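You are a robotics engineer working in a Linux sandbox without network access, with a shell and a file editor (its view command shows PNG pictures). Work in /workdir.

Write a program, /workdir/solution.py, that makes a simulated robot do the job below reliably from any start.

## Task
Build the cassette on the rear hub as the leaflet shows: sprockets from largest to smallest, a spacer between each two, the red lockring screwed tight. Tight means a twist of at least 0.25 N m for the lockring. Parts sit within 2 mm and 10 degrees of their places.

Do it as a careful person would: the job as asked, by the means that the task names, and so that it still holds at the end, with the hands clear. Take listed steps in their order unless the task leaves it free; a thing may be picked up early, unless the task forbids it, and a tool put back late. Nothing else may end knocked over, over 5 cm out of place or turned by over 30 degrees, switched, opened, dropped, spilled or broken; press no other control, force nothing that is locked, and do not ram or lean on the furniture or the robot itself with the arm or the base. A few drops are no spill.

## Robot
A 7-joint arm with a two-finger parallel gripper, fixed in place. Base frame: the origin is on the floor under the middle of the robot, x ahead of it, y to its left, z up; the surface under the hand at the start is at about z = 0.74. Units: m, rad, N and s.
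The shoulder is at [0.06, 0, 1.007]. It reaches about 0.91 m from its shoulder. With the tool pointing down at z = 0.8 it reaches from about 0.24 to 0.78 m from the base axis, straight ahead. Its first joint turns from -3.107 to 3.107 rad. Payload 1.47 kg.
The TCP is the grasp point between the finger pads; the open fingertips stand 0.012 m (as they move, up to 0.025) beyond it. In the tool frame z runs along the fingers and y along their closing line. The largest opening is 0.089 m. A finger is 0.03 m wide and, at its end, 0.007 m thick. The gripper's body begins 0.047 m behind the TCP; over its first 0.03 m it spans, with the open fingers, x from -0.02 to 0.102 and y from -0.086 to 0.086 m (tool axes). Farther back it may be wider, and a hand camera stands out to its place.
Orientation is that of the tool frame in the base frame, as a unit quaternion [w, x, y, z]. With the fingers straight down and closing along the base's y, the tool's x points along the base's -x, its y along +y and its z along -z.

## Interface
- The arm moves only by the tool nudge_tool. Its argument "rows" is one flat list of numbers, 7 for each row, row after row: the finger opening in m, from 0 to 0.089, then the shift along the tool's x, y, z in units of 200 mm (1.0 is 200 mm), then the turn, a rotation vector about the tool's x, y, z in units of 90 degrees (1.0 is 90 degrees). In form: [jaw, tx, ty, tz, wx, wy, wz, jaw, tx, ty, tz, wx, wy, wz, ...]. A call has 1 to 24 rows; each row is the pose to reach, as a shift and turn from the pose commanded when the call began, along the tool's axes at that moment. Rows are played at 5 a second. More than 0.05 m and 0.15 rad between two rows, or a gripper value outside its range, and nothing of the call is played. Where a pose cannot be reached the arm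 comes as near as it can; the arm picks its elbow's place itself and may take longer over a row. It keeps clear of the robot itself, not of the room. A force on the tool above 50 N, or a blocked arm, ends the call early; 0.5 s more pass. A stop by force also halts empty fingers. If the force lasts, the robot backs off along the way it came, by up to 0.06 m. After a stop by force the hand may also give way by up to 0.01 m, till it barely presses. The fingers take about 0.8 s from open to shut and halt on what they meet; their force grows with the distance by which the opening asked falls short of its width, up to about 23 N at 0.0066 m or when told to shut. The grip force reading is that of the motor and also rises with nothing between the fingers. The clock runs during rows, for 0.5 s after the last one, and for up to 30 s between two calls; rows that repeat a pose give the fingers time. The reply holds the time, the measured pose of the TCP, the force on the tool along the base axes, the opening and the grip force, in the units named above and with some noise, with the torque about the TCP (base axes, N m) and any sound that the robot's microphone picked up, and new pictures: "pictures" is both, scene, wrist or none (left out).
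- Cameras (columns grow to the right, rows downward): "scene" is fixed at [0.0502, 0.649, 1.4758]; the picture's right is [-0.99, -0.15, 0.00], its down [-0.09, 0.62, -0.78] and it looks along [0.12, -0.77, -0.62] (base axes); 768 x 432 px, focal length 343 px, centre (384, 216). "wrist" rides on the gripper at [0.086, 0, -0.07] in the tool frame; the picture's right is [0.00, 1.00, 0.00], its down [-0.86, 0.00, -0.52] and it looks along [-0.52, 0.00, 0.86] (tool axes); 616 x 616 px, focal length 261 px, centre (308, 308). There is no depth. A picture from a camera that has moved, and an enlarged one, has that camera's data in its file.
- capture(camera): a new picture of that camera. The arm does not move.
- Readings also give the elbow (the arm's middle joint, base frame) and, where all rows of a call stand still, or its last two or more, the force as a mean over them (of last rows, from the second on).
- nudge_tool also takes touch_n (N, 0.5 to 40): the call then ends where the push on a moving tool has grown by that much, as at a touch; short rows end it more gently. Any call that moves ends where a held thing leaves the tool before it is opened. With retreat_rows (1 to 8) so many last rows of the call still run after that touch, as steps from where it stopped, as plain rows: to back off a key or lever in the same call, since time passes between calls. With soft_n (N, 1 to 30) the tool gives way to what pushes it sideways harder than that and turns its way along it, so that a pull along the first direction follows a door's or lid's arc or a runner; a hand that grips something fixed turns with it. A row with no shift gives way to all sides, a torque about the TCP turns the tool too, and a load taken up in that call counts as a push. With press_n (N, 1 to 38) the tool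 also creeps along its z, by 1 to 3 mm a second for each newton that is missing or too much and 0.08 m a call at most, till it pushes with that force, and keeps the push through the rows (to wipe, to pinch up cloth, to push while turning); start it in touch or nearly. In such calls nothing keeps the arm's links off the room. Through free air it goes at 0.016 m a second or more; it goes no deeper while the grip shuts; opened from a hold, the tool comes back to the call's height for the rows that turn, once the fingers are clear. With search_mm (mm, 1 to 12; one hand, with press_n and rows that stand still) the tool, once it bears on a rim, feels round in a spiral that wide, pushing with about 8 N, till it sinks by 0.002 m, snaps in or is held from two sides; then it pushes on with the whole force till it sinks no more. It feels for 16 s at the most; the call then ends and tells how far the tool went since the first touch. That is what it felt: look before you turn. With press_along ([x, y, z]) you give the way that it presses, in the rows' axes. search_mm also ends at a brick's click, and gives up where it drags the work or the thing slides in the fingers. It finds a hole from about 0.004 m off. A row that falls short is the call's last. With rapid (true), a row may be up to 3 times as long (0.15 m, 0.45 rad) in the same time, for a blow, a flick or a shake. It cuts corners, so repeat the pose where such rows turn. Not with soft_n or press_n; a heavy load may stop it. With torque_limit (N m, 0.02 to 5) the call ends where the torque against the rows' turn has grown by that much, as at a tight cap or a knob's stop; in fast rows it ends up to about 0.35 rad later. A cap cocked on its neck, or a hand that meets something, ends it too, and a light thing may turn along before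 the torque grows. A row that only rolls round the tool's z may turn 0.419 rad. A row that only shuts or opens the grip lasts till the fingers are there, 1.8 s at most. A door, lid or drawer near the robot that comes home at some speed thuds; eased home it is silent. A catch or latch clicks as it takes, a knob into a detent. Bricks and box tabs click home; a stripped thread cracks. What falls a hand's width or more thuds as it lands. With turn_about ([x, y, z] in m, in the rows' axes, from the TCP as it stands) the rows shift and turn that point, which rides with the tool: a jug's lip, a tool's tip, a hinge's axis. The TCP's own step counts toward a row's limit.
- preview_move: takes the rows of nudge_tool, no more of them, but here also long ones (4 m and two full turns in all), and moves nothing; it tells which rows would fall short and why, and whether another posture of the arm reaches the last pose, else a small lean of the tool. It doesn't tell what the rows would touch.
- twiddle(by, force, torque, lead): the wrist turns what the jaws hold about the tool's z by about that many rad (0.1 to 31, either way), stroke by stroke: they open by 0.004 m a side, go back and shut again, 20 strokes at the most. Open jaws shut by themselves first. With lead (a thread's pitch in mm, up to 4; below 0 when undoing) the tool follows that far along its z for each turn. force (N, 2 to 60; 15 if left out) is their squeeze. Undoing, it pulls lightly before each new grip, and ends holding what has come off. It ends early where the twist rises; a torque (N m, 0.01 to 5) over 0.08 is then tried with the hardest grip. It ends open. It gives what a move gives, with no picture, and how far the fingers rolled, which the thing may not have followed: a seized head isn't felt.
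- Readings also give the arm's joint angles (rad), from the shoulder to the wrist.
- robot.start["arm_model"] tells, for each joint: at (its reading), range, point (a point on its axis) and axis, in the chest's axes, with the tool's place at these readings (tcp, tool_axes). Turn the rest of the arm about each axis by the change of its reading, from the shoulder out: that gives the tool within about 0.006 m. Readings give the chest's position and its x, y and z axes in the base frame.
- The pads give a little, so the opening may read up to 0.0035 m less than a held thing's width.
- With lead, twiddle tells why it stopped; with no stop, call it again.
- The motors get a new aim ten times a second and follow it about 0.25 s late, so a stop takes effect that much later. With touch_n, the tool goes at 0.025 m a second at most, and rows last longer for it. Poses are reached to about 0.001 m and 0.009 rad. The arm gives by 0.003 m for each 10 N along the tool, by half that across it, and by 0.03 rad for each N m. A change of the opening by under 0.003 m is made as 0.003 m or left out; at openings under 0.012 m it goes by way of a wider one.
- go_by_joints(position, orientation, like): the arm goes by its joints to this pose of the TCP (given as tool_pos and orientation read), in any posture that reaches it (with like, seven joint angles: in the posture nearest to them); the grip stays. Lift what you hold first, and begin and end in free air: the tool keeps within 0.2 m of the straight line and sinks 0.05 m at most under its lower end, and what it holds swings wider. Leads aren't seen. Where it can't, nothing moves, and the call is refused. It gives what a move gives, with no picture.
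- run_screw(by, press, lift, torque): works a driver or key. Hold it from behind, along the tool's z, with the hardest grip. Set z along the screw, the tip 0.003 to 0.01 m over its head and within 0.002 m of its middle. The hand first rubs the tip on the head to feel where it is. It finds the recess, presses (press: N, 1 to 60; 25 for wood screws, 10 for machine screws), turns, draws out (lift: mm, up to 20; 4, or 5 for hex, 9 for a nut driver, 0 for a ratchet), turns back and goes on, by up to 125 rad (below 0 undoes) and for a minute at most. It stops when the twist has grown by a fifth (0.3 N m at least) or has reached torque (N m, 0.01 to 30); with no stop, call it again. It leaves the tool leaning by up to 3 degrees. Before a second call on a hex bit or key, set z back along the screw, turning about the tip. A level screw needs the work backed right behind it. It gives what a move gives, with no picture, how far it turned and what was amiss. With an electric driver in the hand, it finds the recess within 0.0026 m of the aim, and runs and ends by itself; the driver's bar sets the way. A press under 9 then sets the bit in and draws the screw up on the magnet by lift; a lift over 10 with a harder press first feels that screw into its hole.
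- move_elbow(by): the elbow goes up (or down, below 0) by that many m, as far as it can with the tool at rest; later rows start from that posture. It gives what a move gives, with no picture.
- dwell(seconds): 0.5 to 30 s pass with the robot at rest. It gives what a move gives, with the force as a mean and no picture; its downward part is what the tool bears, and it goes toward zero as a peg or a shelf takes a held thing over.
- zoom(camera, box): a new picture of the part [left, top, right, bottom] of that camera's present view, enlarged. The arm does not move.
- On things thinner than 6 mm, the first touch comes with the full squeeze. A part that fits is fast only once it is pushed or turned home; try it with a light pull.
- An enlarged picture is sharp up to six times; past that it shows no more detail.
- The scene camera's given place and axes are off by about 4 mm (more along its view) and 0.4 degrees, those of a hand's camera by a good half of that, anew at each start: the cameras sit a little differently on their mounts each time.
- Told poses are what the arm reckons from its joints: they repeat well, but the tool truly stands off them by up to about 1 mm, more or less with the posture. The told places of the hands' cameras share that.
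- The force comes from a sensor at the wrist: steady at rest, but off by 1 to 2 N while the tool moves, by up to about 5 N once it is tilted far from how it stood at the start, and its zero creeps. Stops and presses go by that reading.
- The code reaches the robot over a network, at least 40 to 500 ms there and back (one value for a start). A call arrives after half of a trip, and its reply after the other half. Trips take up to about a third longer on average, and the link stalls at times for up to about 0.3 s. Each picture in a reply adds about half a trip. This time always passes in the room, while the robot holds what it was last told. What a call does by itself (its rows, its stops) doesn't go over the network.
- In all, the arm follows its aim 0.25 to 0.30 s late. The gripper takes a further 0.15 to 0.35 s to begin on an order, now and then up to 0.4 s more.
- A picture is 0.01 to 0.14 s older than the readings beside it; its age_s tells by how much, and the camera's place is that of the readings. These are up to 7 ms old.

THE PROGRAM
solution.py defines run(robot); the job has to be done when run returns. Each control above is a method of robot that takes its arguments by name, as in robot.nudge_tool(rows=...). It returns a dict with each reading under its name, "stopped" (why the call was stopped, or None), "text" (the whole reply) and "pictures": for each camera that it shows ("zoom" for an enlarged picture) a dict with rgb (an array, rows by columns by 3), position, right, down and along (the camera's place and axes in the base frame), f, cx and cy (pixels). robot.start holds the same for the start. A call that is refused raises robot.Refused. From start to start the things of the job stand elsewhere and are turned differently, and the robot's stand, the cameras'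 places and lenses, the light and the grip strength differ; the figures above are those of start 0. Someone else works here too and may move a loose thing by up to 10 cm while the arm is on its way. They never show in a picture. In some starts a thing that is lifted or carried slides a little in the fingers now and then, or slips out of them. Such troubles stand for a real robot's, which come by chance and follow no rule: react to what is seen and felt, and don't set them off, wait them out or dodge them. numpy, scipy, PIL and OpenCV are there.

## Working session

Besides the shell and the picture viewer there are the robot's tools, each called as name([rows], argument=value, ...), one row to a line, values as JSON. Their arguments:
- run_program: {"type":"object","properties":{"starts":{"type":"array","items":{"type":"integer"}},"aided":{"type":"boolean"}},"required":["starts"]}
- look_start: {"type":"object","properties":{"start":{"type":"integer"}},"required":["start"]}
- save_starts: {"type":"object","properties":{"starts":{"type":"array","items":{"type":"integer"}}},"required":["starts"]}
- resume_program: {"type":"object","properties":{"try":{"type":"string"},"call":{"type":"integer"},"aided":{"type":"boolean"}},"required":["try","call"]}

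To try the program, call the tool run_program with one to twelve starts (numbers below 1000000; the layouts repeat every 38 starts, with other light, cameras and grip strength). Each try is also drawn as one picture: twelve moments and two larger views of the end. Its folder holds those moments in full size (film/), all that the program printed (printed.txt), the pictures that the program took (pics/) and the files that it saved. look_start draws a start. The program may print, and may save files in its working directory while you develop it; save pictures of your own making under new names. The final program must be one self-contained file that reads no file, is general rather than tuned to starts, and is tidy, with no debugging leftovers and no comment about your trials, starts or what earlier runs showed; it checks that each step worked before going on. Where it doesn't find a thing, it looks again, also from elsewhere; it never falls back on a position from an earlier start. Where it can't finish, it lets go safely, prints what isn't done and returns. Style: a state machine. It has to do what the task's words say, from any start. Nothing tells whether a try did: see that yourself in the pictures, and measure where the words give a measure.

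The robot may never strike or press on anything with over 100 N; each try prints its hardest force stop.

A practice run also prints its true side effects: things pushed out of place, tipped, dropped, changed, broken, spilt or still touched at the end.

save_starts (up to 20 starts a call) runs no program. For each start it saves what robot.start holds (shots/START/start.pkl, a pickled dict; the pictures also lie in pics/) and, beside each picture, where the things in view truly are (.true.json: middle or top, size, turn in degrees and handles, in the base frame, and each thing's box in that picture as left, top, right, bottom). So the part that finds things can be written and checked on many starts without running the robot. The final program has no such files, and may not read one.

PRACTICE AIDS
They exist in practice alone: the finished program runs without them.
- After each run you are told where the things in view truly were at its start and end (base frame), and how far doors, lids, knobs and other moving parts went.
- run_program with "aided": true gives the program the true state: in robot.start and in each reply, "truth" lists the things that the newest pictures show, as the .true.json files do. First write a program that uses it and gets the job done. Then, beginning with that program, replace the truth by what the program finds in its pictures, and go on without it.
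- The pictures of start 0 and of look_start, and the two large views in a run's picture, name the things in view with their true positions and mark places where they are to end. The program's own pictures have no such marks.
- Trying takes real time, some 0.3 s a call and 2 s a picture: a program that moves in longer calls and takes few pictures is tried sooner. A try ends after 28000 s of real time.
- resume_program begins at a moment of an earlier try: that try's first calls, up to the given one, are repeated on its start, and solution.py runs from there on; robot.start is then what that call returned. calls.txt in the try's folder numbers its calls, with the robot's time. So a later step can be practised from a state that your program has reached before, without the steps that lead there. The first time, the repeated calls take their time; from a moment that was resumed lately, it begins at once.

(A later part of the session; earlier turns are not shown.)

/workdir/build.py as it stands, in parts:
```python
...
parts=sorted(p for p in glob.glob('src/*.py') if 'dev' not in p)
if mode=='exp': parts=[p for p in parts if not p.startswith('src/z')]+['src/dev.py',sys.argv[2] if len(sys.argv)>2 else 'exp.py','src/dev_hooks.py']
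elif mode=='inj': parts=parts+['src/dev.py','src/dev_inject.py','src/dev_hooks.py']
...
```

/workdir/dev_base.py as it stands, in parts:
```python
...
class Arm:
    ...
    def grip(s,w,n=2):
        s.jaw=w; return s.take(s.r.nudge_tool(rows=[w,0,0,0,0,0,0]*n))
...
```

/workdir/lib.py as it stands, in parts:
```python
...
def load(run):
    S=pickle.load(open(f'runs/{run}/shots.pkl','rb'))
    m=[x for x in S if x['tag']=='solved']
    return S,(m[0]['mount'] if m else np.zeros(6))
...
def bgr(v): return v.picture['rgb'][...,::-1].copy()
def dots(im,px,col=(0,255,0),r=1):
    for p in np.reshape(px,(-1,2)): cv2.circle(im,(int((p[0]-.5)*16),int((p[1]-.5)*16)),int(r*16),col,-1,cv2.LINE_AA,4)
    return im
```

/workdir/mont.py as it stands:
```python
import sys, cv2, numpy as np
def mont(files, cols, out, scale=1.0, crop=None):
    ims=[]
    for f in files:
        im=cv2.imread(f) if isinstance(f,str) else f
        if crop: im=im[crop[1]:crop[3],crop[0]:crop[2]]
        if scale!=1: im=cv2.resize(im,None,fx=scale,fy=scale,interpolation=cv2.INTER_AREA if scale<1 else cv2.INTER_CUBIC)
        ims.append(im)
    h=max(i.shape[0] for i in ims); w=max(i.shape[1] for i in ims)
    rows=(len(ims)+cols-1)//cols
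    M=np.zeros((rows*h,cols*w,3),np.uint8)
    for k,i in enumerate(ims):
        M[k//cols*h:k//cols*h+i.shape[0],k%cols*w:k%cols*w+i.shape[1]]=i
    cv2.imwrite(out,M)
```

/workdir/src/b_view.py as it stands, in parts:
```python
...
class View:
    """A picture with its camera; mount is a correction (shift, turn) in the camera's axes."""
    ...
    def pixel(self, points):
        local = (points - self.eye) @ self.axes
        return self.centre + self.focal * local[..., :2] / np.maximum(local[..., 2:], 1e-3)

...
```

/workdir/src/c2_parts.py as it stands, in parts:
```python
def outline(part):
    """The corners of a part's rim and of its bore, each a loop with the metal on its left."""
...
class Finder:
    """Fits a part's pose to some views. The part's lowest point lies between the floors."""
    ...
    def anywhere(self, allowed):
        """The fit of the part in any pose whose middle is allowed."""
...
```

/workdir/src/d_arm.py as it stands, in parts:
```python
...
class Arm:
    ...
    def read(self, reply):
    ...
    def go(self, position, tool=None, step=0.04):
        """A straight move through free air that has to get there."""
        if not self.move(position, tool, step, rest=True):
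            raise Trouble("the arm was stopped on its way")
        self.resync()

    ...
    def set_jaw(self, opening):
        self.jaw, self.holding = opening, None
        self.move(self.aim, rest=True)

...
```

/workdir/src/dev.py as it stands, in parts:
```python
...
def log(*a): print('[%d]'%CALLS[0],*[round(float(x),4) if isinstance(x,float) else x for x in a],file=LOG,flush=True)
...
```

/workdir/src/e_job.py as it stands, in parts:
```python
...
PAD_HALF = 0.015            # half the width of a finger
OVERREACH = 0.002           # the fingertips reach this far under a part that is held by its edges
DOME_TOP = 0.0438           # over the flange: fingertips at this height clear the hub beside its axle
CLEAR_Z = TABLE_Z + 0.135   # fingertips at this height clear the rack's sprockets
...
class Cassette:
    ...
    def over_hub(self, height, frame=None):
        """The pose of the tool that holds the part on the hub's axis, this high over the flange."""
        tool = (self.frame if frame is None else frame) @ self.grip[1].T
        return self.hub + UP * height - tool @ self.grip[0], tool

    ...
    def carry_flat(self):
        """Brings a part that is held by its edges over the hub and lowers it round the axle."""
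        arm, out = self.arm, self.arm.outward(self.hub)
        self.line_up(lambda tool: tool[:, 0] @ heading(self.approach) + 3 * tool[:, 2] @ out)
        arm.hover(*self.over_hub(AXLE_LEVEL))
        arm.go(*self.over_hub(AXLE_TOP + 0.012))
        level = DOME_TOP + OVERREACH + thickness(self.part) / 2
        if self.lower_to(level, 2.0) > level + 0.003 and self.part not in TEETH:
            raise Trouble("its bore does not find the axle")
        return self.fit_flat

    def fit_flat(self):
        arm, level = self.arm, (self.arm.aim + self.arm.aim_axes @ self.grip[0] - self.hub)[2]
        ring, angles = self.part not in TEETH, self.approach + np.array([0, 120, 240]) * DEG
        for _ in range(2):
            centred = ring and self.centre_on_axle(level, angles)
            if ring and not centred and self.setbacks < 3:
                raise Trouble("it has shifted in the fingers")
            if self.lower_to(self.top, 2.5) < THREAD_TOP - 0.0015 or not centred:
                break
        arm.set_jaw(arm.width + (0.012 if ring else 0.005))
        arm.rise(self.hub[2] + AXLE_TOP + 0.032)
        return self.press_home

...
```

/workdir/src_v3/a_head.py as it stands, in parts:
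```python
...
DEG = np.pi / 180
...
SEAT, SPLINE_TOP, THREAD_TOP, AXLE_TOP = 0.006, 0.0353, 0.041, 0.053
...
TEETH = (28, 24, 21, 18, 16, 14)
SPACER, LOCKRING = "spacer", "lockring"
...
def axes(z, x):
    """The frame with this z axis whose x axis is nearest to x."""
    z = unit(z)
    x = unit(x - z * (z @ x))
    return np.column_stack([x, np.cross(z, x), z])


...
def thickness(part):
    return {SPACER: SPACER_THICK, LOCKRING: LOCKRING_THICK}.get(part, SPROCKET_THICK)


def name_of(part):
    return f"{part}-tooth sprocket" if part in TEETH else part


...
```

View /workdir/v/snaps.png

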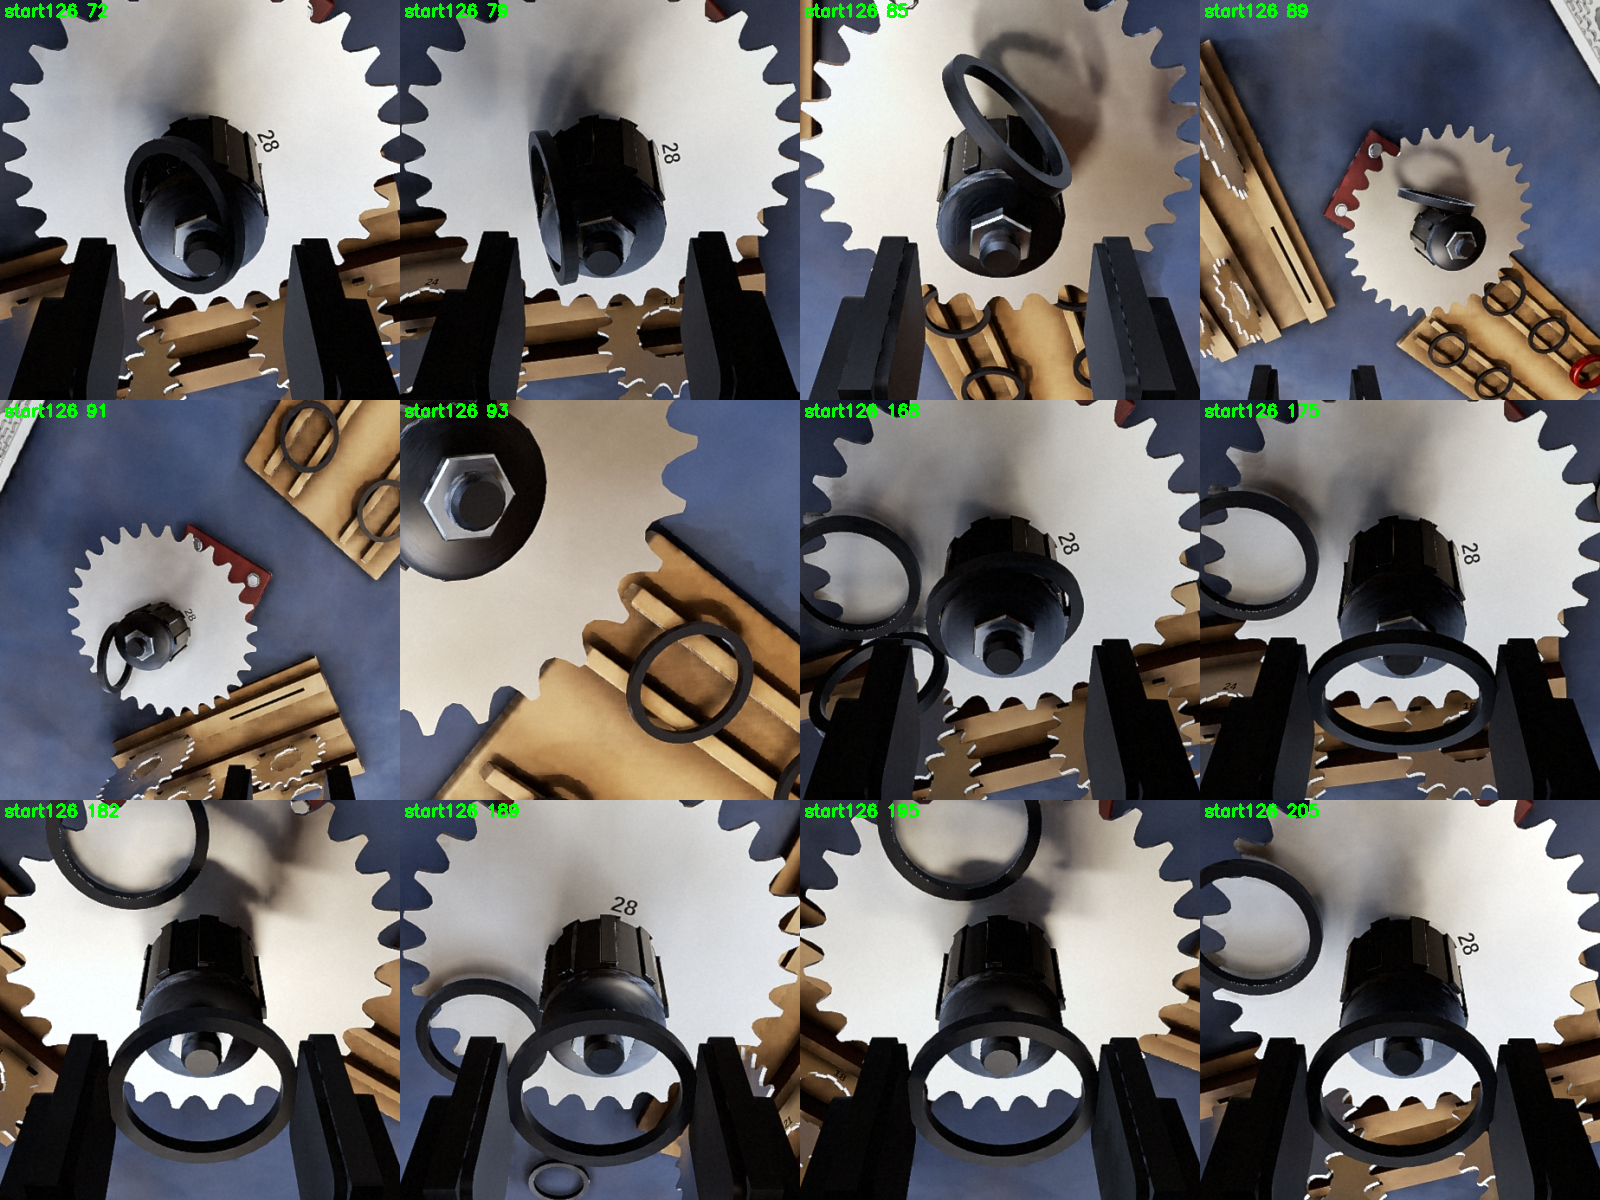

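```bash
cd /workdir
python3 - <<'E'
p='src/e_job.py'; s=open(p).read()
s=s.replace('''OVERREACH = 0.002           # the fingertips reach this far under a part that is held by its edges
''','')
s=s.replace('OVERREACH + thickness(self.part)','overreach(self.part) + thickness(self.part)').replace('OVERREACH','overreach(part)')
s=s.replace('''        arm.go(*self.over_hub(AXLE_TOP + 0.012))
        level''','''        arm.go(*self.over_hub(AXLE_TOP + 0.012))
        in_hand(self)  #dev
        level''')
s=s.replace('''        arm.set_jaw(arm.width + (0.012 if ring else 0.005))''','''        in_hand(self)  #dev
        arm.set_jaw(arm.width + (0.012 if ring else 0.005))''')
open(p,'w').write(s)
p='src/a_head.py'; s=open(p).read()
s=s.replace('''def name_of(part):''','''def overreach(part):
    """How far the fingertips reach under a part that is held by its edges."""
    return 0.004 if part == SPACER else 0.002


def name_of(part):''')
open(p,'w').write(s)
p='src/dev.py'; s=open(p).read()
s+='''def in_hand(job):
    if 'truth' not in job.robot.start or job.part in TEETH: return
    a=job.arm; p=a.position+a.axes@job.grip[0]
    T=[t for t in job.robot.capture(camera='wrist').get('truth',[]) if t['name'].startswith(NAMES[job.part])]
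    if not T: return log('!inhand none')
    t=min(T,key=lambda t:np.linalg.norm(t['centre']-p)); log('!inhand',np.round(a.axes.T@(t['centre']-p)*1e3,1),t['tilt'])
'''
open(p,'w').write(s)
E
grep -n overreach src/e_job.py; python3 build.py dev; cat lib.py
```

```text
354:            tips = underside + way * outward + down * (overreach(part) - (PAD_HALF - abs(shift)) * abs(np.sin(lean)))
373:            log("!floor", np.linalg.norm(pinch - arm.aim) + swing - overreach(part))  #dev
374:            if np.linalg.norm(pinch - arm.aim) + swing - overreach(part) > thickness(part) + 0.0012:
481:        level = DOME_TOP + overreach(self.part) + thickness(self.part) / 2
dev 1483 lines
import pickle,glob,sys,time
exec(''.join(open(p).read() for p in sorted(glob.glob('/workdir/src/*.py')) if 'dev' not in p and not p.startswith('/workdir/src/z')))
from mont import mont
np.set_printoptions(precision=4,suppress=True,linewidth=170)
def load(run):
    S=pickle.load(open(f'runs/{run}/shots.pkl','rb'))
    m=[x for x in S if x['tag']=='solved']
    return S,(m[0]['mount'] if m else np.zeros(6))
def rectv(v,c,ex,ey,hx,hy,res):
    X,Y=np.meshgrid(np.arange(-hx,hx,res),np.arange(hy,-hy,-res))
    return np.clip(v.warp(c+X[...,None]*ex+Y[...,None]*ey),0,255).astype(np.uint8)[...,::-1].copy()
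def bgr(v): return v.picture['rgb'][...,::-1].copy()
def dots(im,px,col=(0,255,0),r=1):
    for p in np.reshape(px,(-1,2)): cv2.circle(im,(int((p[0]-.5)*16),int((p[1]-.5)*16)),int(r*16),col,-1,cv2.LINE_AA,4)
    return im
```

run_program(starts=[125,126,118,135], aided=true)

```text
start 125: the program ran to its end; ended at 1305 s after 544 calls; force stops 0; side effects: none; picture: runs/051_start125/film.png
truly, at the start (base frame, m): twenty-eight tooth sprocket middle [0.526, 0.34, 0.806], turned -124.0 degrees; sprocket spacer middle [0.598, 0.082, 0.759], turned -110.0 degrees; twenty-four tooth sprocket middle [0.596, 0.444, 0.798], turned -124.0 degrees; sprocket spacer middle [0.572, 0.012, 0.759], turned -110.0 degrees; twenty-one tooth sprocket middle [0.555, 0.472, 0.793], turned -124.0 degrees; sprocket spacer middle [0.546, -0.058, 0.759], turned -110.0 degrees; eighteen tooth sprocket middle [0.485, 0.368, 0.787], turned -124.0 degrees; sprocket spacer middle [0.67, 0.056, 0.759], turned -110.0 degrees; sixteen tooth sprocket middle [0.445, 0.395, 0.783], turned -124.0 degrees; sprocket spacer middle [0.644, -0.015, 0.759], turned -110.0 degrees; fourteen tooth sprocket middle [0.515, 0.498, 0.779], turned -124.0 degrees; lockring middle [0.618, -0.085, 0.761], turned -110.0 degrees; spacer board middle [0.608, -0.001, 0.748], turned -110.0 degrees
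truly, at the end (base frame, m): twenty-eight tooth sprocket middle [0.61, 0.2, 0.859], turned -170.0 degrees; twenty-four tooth sprocket middle [0.61, 0.201, 0.864], turned -172.0 degrees; twenty-one tooth sprocket middle [0.61, 0.2, 0.87], turned -169.0 degrees; eighteen tooth sprocket middle [0.61, 0.2, 0.875], turned -170.0 degrees; sixteen tooth sprocket middle [0.61, 0.2, 0.881], turned -170.0 degrees; fourteen tooth sprocket middle [0.61, 0.2, 0.886], turned -172.0 degrees; lockring middle [0.61, 0.2, 0.892], turned 42.0 degrees; leaflet middle [0.847, 0.121, 0.873], turned -85.0 degrees; spacer board middle [0.608, -0.001, 0.748], turned -110.0 degrees; sprocket rack middle [0.52, 0.417, 0.751], turned -124.0 degrees
24-tooth sprocket: it slipped out of the fingers
24-tooth sprocket: the fingers did not close on it
24-tooth sprocket: the fingers did not close on it
24-tooth sprocket: the fingers did not close on it
24-tooth sprocket: the fingers did not close on it
24-tooth sprocket: it slipped out of the fingers
The cassette is built and its lockring is tight.

start 126: the program ran to its end; ended at 1255 s after 526 calls; force stops 0; side effects: none; picture: runs/051_start126/film.png
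truly, at the start (base frame, m): twenty-eight tooth sprocket middle [0.516, -0.094, 0.806], turned -126.0 degrees; sprocket spacer middle [0.516, -0.285, 0.759], turned -98.0 degrees; twenty-four tooth sprocket middle [0.589, 0.007, 0.798], turned -126.0 degrees; sprocket spacer middle [0.505, -0.359, 0.759], turned -98.0 degrees; twenty-one tooth sprocket middle [0.549, 0.036, 0.793], turned -126.0 degrees; sprocket spacer middle [0.494, -0.433, 0.759], turned -98.0 degrees; eighteen tooth sprocket middle [0.476, -0.066, 0.787], turned -126.0 degrees; sprocket spacer middle [0.591, -0.296, 0.759], turned -98.0 degrees; sixteen tooth sprocket middle [0.437, -0.038, 0.783], turned -126.0 degrees; sprocket spacer middle [0.58, -0.37, 0.759], turned -98.0 degrees; fourteen tooth sprocket middle [0.51, 0.064, 0.779], turned -126.0 degrees; lockring middle [0.57, -0.444, 0.761], turned -98.0 degrees; sprocket rack middle [0.513, -0.018, 0.751], turned -126.0 degrees
truly, at the end (base frame, m): twenty-eight tooth sprocket middle [0.61, -0.15, 0.859], turned 150.0 degrees; twenty-four tooth sprocket middle [0.61, -0.15, 0.864], turned 150.0 degrees; twenty-one tooth sprocket middle [0.61, -0.15, 0.87], turned 150.0 degrees; eighteen tooth sprocket middle [0.61, -0.15, 0.875], turned 149.0 degrees; sixteen tooth sprocket middle [0.61, -0.15, 0.881], turned 148.0 degrees; fourteen tooth sprocket middle [0.61, -0.15, 0.886], turned 149.0 degrees; lockring middle [0.61, -0.15, 0.892], turned 4.0 degrees; sprocket rack middle [0.512, -0.018, 0.751], turned -126.0 degrees; leaflet middle [0.875, -0.229, 0.873], turned -103.0 degrees; spacer board middle [0.543, -0.364, 0.748], turned -98.0 degrees
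16-tooth sprocket: it slipped out of the fingers
lockring: it has shifted in the fingers
The cassette is built and its lockring is tight.

start 118: the program ran to its end; ended at 3286 s after 1569 calls; force stops 0; side effects: none; picture: runs/051_start118/film.png
truly, at the start (base frame, m): twenty-eight tooth sprocket middle [0.725, -0.084, 0.806], turned -109.0 degrees; sprocket spacer middle [0.485, -0.336, 0.759], turned -61.0 degrees; twenty-four tooth sprocket middle [0.766, 0.034, 0.798], turned -109.0 degrees; sprocket spacer middle [0.521, -0.402, 0.759], turned -61.0 degrees; twenty-one tooth sprocket middle [0.719, 0.051, 0.793], turned -109.0 degrees; sprocket spacer middle [0.557, -0.468, 0.759], turned -61.0 degrees; eighteen tooth sprocket middle [0.679, -0.068, 0.787], turned -109.0 degrees; sprocket spacer middle [0.551, -0.3, 0.759], turned -61.0 degrees; sixteen tooth sprocket middle [0.633, -0.052, 0.783], turned -109.0 degrees; sprocket spacer middle [0.587, -0.365, 0.759], turned -61.0 degrees; fourteen tooth sprocket middle [0.674, 0.066, 0.779], turned -109.0 degrees; lockring middle [0.624, -0.431, 0.761], turned -61.0 degrees
truly, at the end (base frame, m): twenty-eight tooth sprocket middle [0.66, -0.25, 0.859], turned 110.0 degrees; twenty-four tooth sprocket middle [0.66, -0.25, 0.864], turned 110.0 degrees; twenty-one tooth sprocket middle [0.66, -0.25, 0.87], turned 111.0 degrees; eighteen tooth sprocket middle [0.66, -0.25, 0.875], turned 111.0 degrees; sprocket spacer middle [0.724, -0.311, 0.742], turned -47.0 degrees; sixteen tooth sprocket middle [0.66, -0.25, 0.881], turned 110.0 degrees; fourteen tooth sprocket middle [0.673, 0.067, 0.779], turned -109.0 degrees; lockring middle [0.66, -0.25, 0.894], turned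 -178.0 degrees; spacer board middle [0.557, -0.39, 0.748], turned -62.0 degrees; sprocket rack middle [0.699, -0.011, 0.751], turned -109.0 degrees; leaflet middle [0.949, -0.308, 0.873], turned -98.0 degrees
spacer: it slipped out of the fingers
spacer: it has shifted in the fingers
spacer: it has shifted in the fingers
spacer: it does not go home
spacer: it does not go home
spacer: it does not go home
spacer: it does not go home
Not done: spacer, 14-tooth sprocket, lockring.

start 135: the program ran to its end; ended at 1203 s after 488 calls; force stops 0; side effects: none; picture: runs/051_start135/film.png
truly, at the start (base frame, m): twenty-eight tooth sprocket middle [0.315, 0.596, 0.806], turned -11.0 degrees; sprocket spacer middle [0.49, 0.312, 0.759], turned -41.0 degrees; twenty-four tooth sprocket middle [0.192, 0.618, 0.798], turned -11.0 degrees; sprocket spacer middle [0.547, 0.263, 0.759], turned -41.0 degrees; twenty-one tooth sprocket middle [0.183, 0.569, 0.793], turned -11.0 degrees; sprocket spacer middle [0.604, 0.214, 0.759], turned -41.0 degrees; eighteen tooth sprocket middle [0.306, 0.547, 0.787], turned -11.0 degrees; sprocket spacer middle [0.54, 0.369, 0.759], turned -41.0 degrees; sixteen tooth sprocket middle [0.298, 0.5, 0.783], turned -10.0 degrees; sprocket spacer middle [0.596, 0.32, 0.759], turned -41.0 degrees; fourteen tooth sprocket middle [0.175, 0.522, 0.779], turned -10.0 degrees; lockring middle [0.653, 0.272, 0.761], turned -41.0 degrees; spacer board middle [0.572, 0.292, 0.748], turned -41.0 degrees
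truly, at the end (base frame, m): twenty-eight tooth sprocket middle [0.502, 0.502, 0.859], turned -165.0 degrees; twenty-four tooth sprocket middle [0.502, 0.502, 0.864], turned -164.0 degrees; twenty-one tooth sprocket middle [0.502, 0.502, 0.87], turned -165.0 degrees; eighteen tooth sprocket middle [0.502, 0.502, 0.875], turned -165.0 degrees; sixteen tooth sprocket middle [0.502, 0.502, 0.881], turned -165.0 degrees; fourteen tooth sprocket middle [0.502, 0.502, 0.886], turned -166.0 degrees; lockring middle [0.502, 0.502, 0.892], turned 68.0 degrees; leaflet middle [0.649, 0.669, 0.873], turned -35.0 degrees; spacer board middle [0.572, 0.292, 0.748], turned -41.0 degrees; sprocket rack middle [0.247, 0.56, 0.751], turned -10.0 degrees
spacer: it has shifted in the fingers
The cassette is built and its lockring is tight.
```

```bash
cd /workdir; python3 rep.py 051 100 | sed 's/!inhand/H/g; s/\[ */[/g' | cut -c1-3000
```

```text
051_start118 |28 |s [67]H [-1.6 -0. 0.6] 0 [79]H [0.3 -0.1 0.5] 0 |24 slid(-0,-0,3) |s [133]H [-0.8 -0.4 -0.7] 0 [145]H [0.9 -0.1 -0.1] 0 |21 |s [198]H [-1.1 0.1 0.5] 0 [210]H [0.6 -0.2 0.3] 0 |18 slid(1,0,5) |s [268]H [-1.1 0.1 0.3] 0 [279]H [0.6 -0.2 -0.2] 0 |16 |s [323]!floor 0.0004 [329]TROUBLE put_back it slipped out of the fingers [0.5751 -0.3424 0.9771] 718.3 |s [333]!true [([0.724, -0.311, 0.742], 180)] [337]!glimpse spacer [0.6238 -0.4319 0.7632] 0.5928 [343]!close spacer [0.6241 -0.4314 0.7595] 19.4148 0.5071 [348]!floor -0.0002 |s [364]!true [([0.724, -0.311, 0.742], 180)] [368]!glimpse spacer [0.5923 -0.3778 0.7624] 0.5728 [374]!close spacer [0.5927 -0.3776 0.7612] 12.0092 0.5148 [385]H [13. 86.5 176.2] 180 slid(-2,-4,0) slid(-3,0,1) slid(-3,0,1) [405]TROUBLE fit_flat it has shifted in the fingers [0.6563 -0.2564 0.9225] 875.2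 |s [417]!true [([0.724, -0.311, 0.742], 180)] [423]!glimpse spacer [0.6244 -0.2944 0.8744] 0.1878 [427]!close spacer [0.623 -0.3018 0.894 ] 81.2686 0.2101 [427]!glimpse spacer [0.5922 -0.3789 0.7639] 0.5826 [433]!close spacer [0.5934 -0.379 0.7625] 12.3643 0.5092 [444]H [-4.4 82.5 178.5] 180 slid(8,-0,2) slid(7,-1,2) slid(4,-0,1) [464]TROUBLE fit_flat it has shifted in the fingers [0.6667 -0.247 0.9226] 997.0 |s [476]!true [([0.724, -0.311, 0.742], 180)] [482]!glimpse spacer [0.6255 -0.2967 0.8755] 0.1914 [486]!close spacer [0.6338 -0.2683 0.8978] 68.2554 0.1835 [486]!glimpse spacer [0.5928 -0.38 0.7633] 0.5791 [492]!close spacer [0.5927 -0.3799 0.7614] 13.2687 0.5251 [504]H [5.4 82.7 178.4] 180 slid(-3,0,1) slid(-6,2,1) slid(-6,0,1) low46.4 [526]H [-0.6 81.8 160.5] 180 gap14.3 gap14.1 gap13.9 gap14.1 gap13.9 gap14.0 gap14.0 gap14.1 gap13.7 [787]TROUBLE press_home it does not go home [0.6389 -0.2111 0.9551] 1662.7 gap14.1 gap13.9 gap13.7 gap13.8 gap13.7 gap13.9 gap13.7 gap13.6 gap13.4 [1047]TROUBLE press_home it does not go home [0.6392 -0.2107 0.9556] 2201.2 gap13.6 gap13.6 gap13.5 gap13.5 gap13.3 gap13.3 gap13.3 gap13.2 gap13.3 [1307]TROUBLE press_home it does not go home [0.6394 -0.2113 0.9558] 2741.4 gap13.3 gap13.1 gap13.0 gap13.0 gap13.0 gap12.8 gap12.7 gap12.7 gap12.9 [1567]TROUBLE press_home it does not go home [0.6396 -0.2107 0.9551] 3282.9
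051_start125 |28 |s [65]H [2. -0.1 -0.8] 0 slid(3,0,-0) [77]H [-1. 0.1 -0.4] 0 |24 [93]TROUBLE pick_standing it slipped out of the fingers [0.5945 0.4459 1.0234] 203.1 |24 [100]!true [([0.665, 0.413, 0.741], 0)] [104]!glimpse 24 [0.6636 0.4129 0.7429] 0.6332 [108]!close 24 [0.6641 0.4131 0.7429] 0.1184 0.769 [113]TROUBLE pick_lying the fingers did not close on it [0.6827 0.3839 0.7695] 242.5 |24 [118]!true [([0.663, 0.413, 0.741], 0)] [122]!close 24 [0.6632 0.4136 0.7422] 0.7915 0.7711 [127]!floor -0.0003 [129]TROUBLE pick_lying the fingers did not close on it [0.6978 0.4151 0.7697] 277.9 |24 [134]!true [([0.664, 0.414, 0.741], 0)] [138]!close 24 [0.6635 0.4142 0.7423] 0.5923 0.7656 [144]TROUBLE pick_lying the fingers did not close on it [0.6484 0.3838 0.7696] 313.2 |24 [149]!true [([0.671, 0.424, 0.741], 0)] [153]!close 24 [0.6704 0.4243 0.7427] 0.2803 0.7678 [159]TROUBLE pick_lying the fingers did not close on it [0.6478 0.3988 0.7695] 350.0 |24 [164]!true [([0.675, 0.429, 0.741], 0)] [168]!close 24 [0.6746 0.429 0.7423] 0.1883 0.7819 [172]!floor -0.0004 [184]TROUBLE carry_flat it slipped out of the fingers [0.6016 0.1671 0.9331] 408.2 gap29.4 |s [223]H [1.6 0.1 0.2] 0 slid(3,0,0) [235]H [-0.2 0.1 0.3] 0 |21 slid(-0,0,2) |s [288]H [1.2 0.4 0. ] 0 slid(2,-0,0) [300]H [-1. 0.4 0.7] 0 |18 |s [351]H [1.7 0.1 -0.1] 0 slid(2,0,0) [362]H [-0.5 0. 0.2] 0 |16 slid(-0,0,2) |s [413]H [2. -0.1 -0.4] 0 slid(2,-0,0) low35.7 [424]H [-1.2 0. -0.4] 0 |14 |L [477]H [0.8 0.2 0.4] 0 low43.5 low43.6 [497]H [-1. 0.5 0.5] 0 gap3.5 twid( 14) twid(['the', 'twist', 'at', 'the'] 5) tw0.35/20N [543]lockring top 0.0091
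051_start126 |28 |s [67]H [0.5 0.5 -0.1] 0 [79]H [-0.5 -0.1 0. ] 0 |24 |s [131]H [-0.7 0.2 -0.6] 0 [143]H [-0.4 -0.4 -0.4] 0 |21 |s [194]H [0.7 0. 0.3] 1 [206]H [-0.6 -0.4 0.1] 1 |18 slid(1,-0,7) |s [264]H [0.4 0.7 0.1] 0 [275]H [-0.5 -0.1 -0.6] 0 |16 [291]TROUBLE pick_standing it slipped out of the fingers [0.437 -0.0376 1.0301] 662.3 |16 |s [338]H [-0.2 0.2 0.5] 0 low35.6 [349]H [-0.5 -0. -0.3] 0 |14 slid(0,-0,8) |L [407]H [1.2 0.3 -0.1] 0 low42.6 slid(4,-3,-0) slid(-0,0,0) slid(1,0,0) [438]TROUBLE fit_flat it has shifted in the fingers [0.608 -0.1505 0.9193] 993.5 |L [459]H [0.1 0.5 0. ] 0 low43.5 low43.7 [479]H [-0.6 -0.2 0.8] 0 gap3.4 twid( 14) twid(['the', 'twist', 'at', 'the'] 5) tw0.51/26N [525]lockring top 0.0091
051_start135 |28 slid(-1,-0,4) |s [67]H [0.2 -0.3 -3.4] 0 [71]!axle not felt [71]TROUBLE fit_flat it has shifted in the fingers [0.5034 0.5025 0.9204] 147.5 |s [92]H [-0.3 -0.5 0.5] 0 [104]H [-0. -0.9 0.1] 0 |24 |s [170]H [-0.2 -0.1 -2.6] 0 [182]H [-0.5 -1.3 -3.3] 0 |21 |s [233]H [-0. 0.1 -0.3] 0 [245]H [-0.4 -0.8 0.1] 0 |18 |s [297]H [-0.8 -0.3 0.8] 0 [308]H [-0.2 -0.7 0.7] 0 |16 slid(0,-0,5) gap0.8 |s [359]H [-0.9 -0.2 -0.1] 0 low36.0 [370]H [-0.4 -0.7 0.3] 0 |14 slid(0,0,2) |L [421]H [-0.7 0.1 0.1] 1 low42.4 low42.1 [441]H [-0.1 -1. -0.6] 0 gap3.6 twid( 14) twid(['the', 'twist', 'at', 'the'] 5) tw0.52/27N [487]lockring top 0.0093
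```

```bash
cd /workdir && cat t9.py; python3 - <<'E'
from lib import *
import os
for d in sorted(glob.glob('runs/0[345]*_start*')):
    if not os.path.exists(d+'/shots.pkl') or int(d[5:8])<36: continue
    S=pickle.load(open(d+'/shots.pkl','rb'))
    L=[(x['tag'][0],x['call'],x['part'][0],[(np.round(c,3).tolist(),t) for c,t in x.get('true',[])]) for x in S if x['tag'].endswith('set') and x['part'] not in TEETH]
    if L: print(d,L)
E
```

```text
exec(open('lib.py').read()); exec(open('loose.py').read())
from multiprocessing import Pool
cv2.setNumThreads(1)
NAMES={'twenty-e':28,'twenty-f':24,'twenty-o':21,'eighteen':18,'sixteen ':16,'fourteen':14}
jobs=[]
for r in ('033_start0','033_start5','033_start9','033_start21'):
    S=pickle.load(open(f'runs/{r}/shots.pkl','rb')); T=[s for s in S if s['tag']=='truth'][0]['T']
    for t in T:
        C=[s for s in S if s['tag']=='close' and s['name']==t['name']]
        if C: jobs.append((r,t,C))
def go(j):
    r,t,C=j; t0=time.time(); part=NAMES[t['name'][:8]]; views=[View(c['pic'],c['mount']) for c in C]
    m,F,v=find_part(views,part,at_height(t['centre'],.77))
    im=bgr(views[0])
    for l in outline(part): dots(im,views[0].pixel(m+l@F.T))
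    return '%s %d err %s tilt %.0f (%d) score %.2f  %.1fs'%(r[4:],part,np.round((m-t['centre'])*1e3,1),np.arccos(abs(F[2,2]))/DEG,min(t['tilt'],180-t['tilt']),v,time.time()-t0),cv2.resize(im,(300,300),interpolation=cv2.INTER_AREA)
with Pool(4) as p: R=p.map(go,jobs)
for r,_ in R: print(r)
mont([i for _,i in R],6,'v/m.png')
runs/037_start42 [('w', 85, 's', []), ('c', 91, 's', [])]
runs/038_start76 [('w', 86, 's', [([0.661, -0.279, 0.742], 180)]), ('c', 92, 's', [([0.661, -0.279, 0.742], 180)]), ('w', 204, 's', [([0.661, -0.279, 0.742], 180)]), ('c', 208, 's', [([0.661, -0.279, 0.742], 180)]), ('w', 212, 's', [([0.661, -0.279, 0.742], 180)]), ('c', 216, 's', [([0.661, -0.279, 0.742], 180)]), ('w', 511, 's', [([0.661, -0.279, 0.742], 180)]), ('c', 517, 's', [([0.661, -0.279, 0.742], 180)]), ('w', 521, 's', [([0.661, -0.279, 0.742], 180)]), ('c', 527, 's', [([0.661, -0.279, 0.742], 180)]), ('w', 544, 's', []), ('c', 550, 's', []), ('w', 561, 's', []), ('c', 565, 's', []), ('w', 565, 's', []), ('c', 569, 's', []), ('w', 584, 's', []), ('c', 590, 's', []), ('w', 601, 's', []), ('c', 605, 's', []), ('w', 605, 's', []), ('c', 609, 's', [])]
runs/038_start79 [('w', 370, 's', [([0.627, -0.203, 0.742], 0)]), ('c', 374, 's', [([0.627, -0.203, 0.742], 0)]), ('w', 533, 's', [([0.616, -0.36, 0.756], 162)]), ('c', 539, 's', [([0.616, -0.36, 0.756], 162)]), ('w', 973, 'l', []), ('c', 977, 'l', []), ('w', 984, 'l', []), ('c', 988, 'l', []), ('w', 988, 'l', []), ('c', 992, 'l', []), ('w', 998, 'l', []), ('c', 1002, 'l', []), ('w', 1009, 'l', []), ('c', 1013, 'l', []), ('w', 1020, 'l', []), ('c', 1024, 'l', []), ('w', 1024, 'l', []), ('c', 1028, 'l', []), ('w', 1034, 'l', []), ('c', 1038, 'l', [])]
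runs/047_start90 [('w', 182, 's', []), ('c', 186, 's', []), ('w', 192, 's', []), ('c', 196, 's', []), ('w', 196, 's', []), ('c', 200, 's', []), ('c', 213, 's', []), ('w', 284, 's', []), ('c', 288, 's', []), ('w', 347, 's', []), ('c', 351, 's', []), ('c', 364, 's', []), ('c', 376, 's', []), ('c', 388, 's', []), ('c', 400, 's', []), ('c', 412, 's', [])]
runs/050_start125 [('w', 153, 's', []), ('c', 157, 's', []), ('w', 179, 's', []), ('c', 183, 's', []), ('w', 229, 's', []), ('c', 233, 's', []), ('w', 233, 's', []), ('c', 237, 's', []), ('w', 283, 's', []), ('c', 287, 's', []), ('w', 287, 's', []), ('c', 291, 's', [])]
runs/050_start126 [('w', 91, 's', []), ('c', 95, 's', []), ('w', 95, 's', []), ('c', 99, 's', []), ('c', 115, 's', []), ('w', 119, 's', []), ('c', 123, 's', []), ('w', 219, 's', []), ('c', 223, 's', [])]
runs/050_start147 [('w', 377, 'l', []), ('c', 383, 'l', [])]
runs/051_start118 [('w', 337, 's', [([0.724, -0.311, 0.742], 180)]), ('c', 343, 's', [([0.724, -0.311, 0.742], 180)]), ('w', 368, 's', [([0.724, -0.311, 0.742], 180)]), ('c', 374, 's', [([0.724, -0.311, 0.742], 180)]), ('w', 423, 's', [([0.724, -0.311, 0.742], 180)]), ('c', 427, 's', [([0.724, -0.311, 0.742], 180)]), ('w', 427, 's', [([0.724, -0.311, 0.742], 180)]), ('c', 433, 's', [([0.724, -0.311, 0.742], 180)]), ('w', 482, 's', [([0.724, -0.311, 0.742], 180)]), ('c', 486, 's', [([0.724, -0.311, 0.742], 180)]), ('w', 486, 's', [([0.724, -0.311, 0.742], 180)]), ('c', 492, 's', [([0.724, -0.311, 0.742], 180)])]
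```

```bash
cd /workdir && cat > t12.py <<'E'
from lib import *
# t12.py run:call ... : shows close views with the fit
def views_of(run,call):
    S=pickle.load(open(f'runs/{run}/shots.pkl','rb'))
    x=[s for s in S if s['tag'].endswith('set') and s['call']==call][-1 if call>0 else 0]
    X=[s for s in S if s['tag']=='closeset' and s['call']==call]; x=X[0] if X else x
    Z=[s for s in S if s['tag']=='zoom' and s['call']<=call][-x['n']:]
    return x,[View(z['pic'],x['mount']) for z in Z]
if __name__=='__main__':
  ims=[]
  for a in sys.argv[1:]:
    run,c=a.split(':'); x,V=views_of(run,int(c)); zone=x['floors']; zone=zone if np.ndim(zone[0]) else (zone,1.0)
    m,F,v=Finder(V,x['part'],x['place'],zone[0]).anywhere(lambda M:np.linalg.norm((M-x['hub'])[:,:2],axis=1)>.025)
    print(a,m,np.arccos(abs(F[2,2]))/DEG,v)
    for w in V:
        im=bgr(w)
        for l in outline(x['part']):
            for s in(1,-1): dots(im,w.pixel(m+l@F.T+s*F[:,2]*thickness(x['part'])/2),r=1.2)
        ims.append(cv2.resize(im[100:-100,100:-100],(400,400),interpolation=cv2.INTER_AREA))
  mont(ims,3,'v/m.png')
E
python3 t12.py 050_start126:99 050_start126:123 038_start76:92
```

```text
050_start126:99 [ 0.5162 -0.2839  0.7593] 0.6515350739716408 0.7076759256544963
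050_start126:123 [ 0.5806 -0.3741  0.7599] 0.22015405904232252 0.7189341824808476
038_start76:92 [ 0.6481 -0.3472  0.7592] 0.1715461636863236 0.6698171674425419
```

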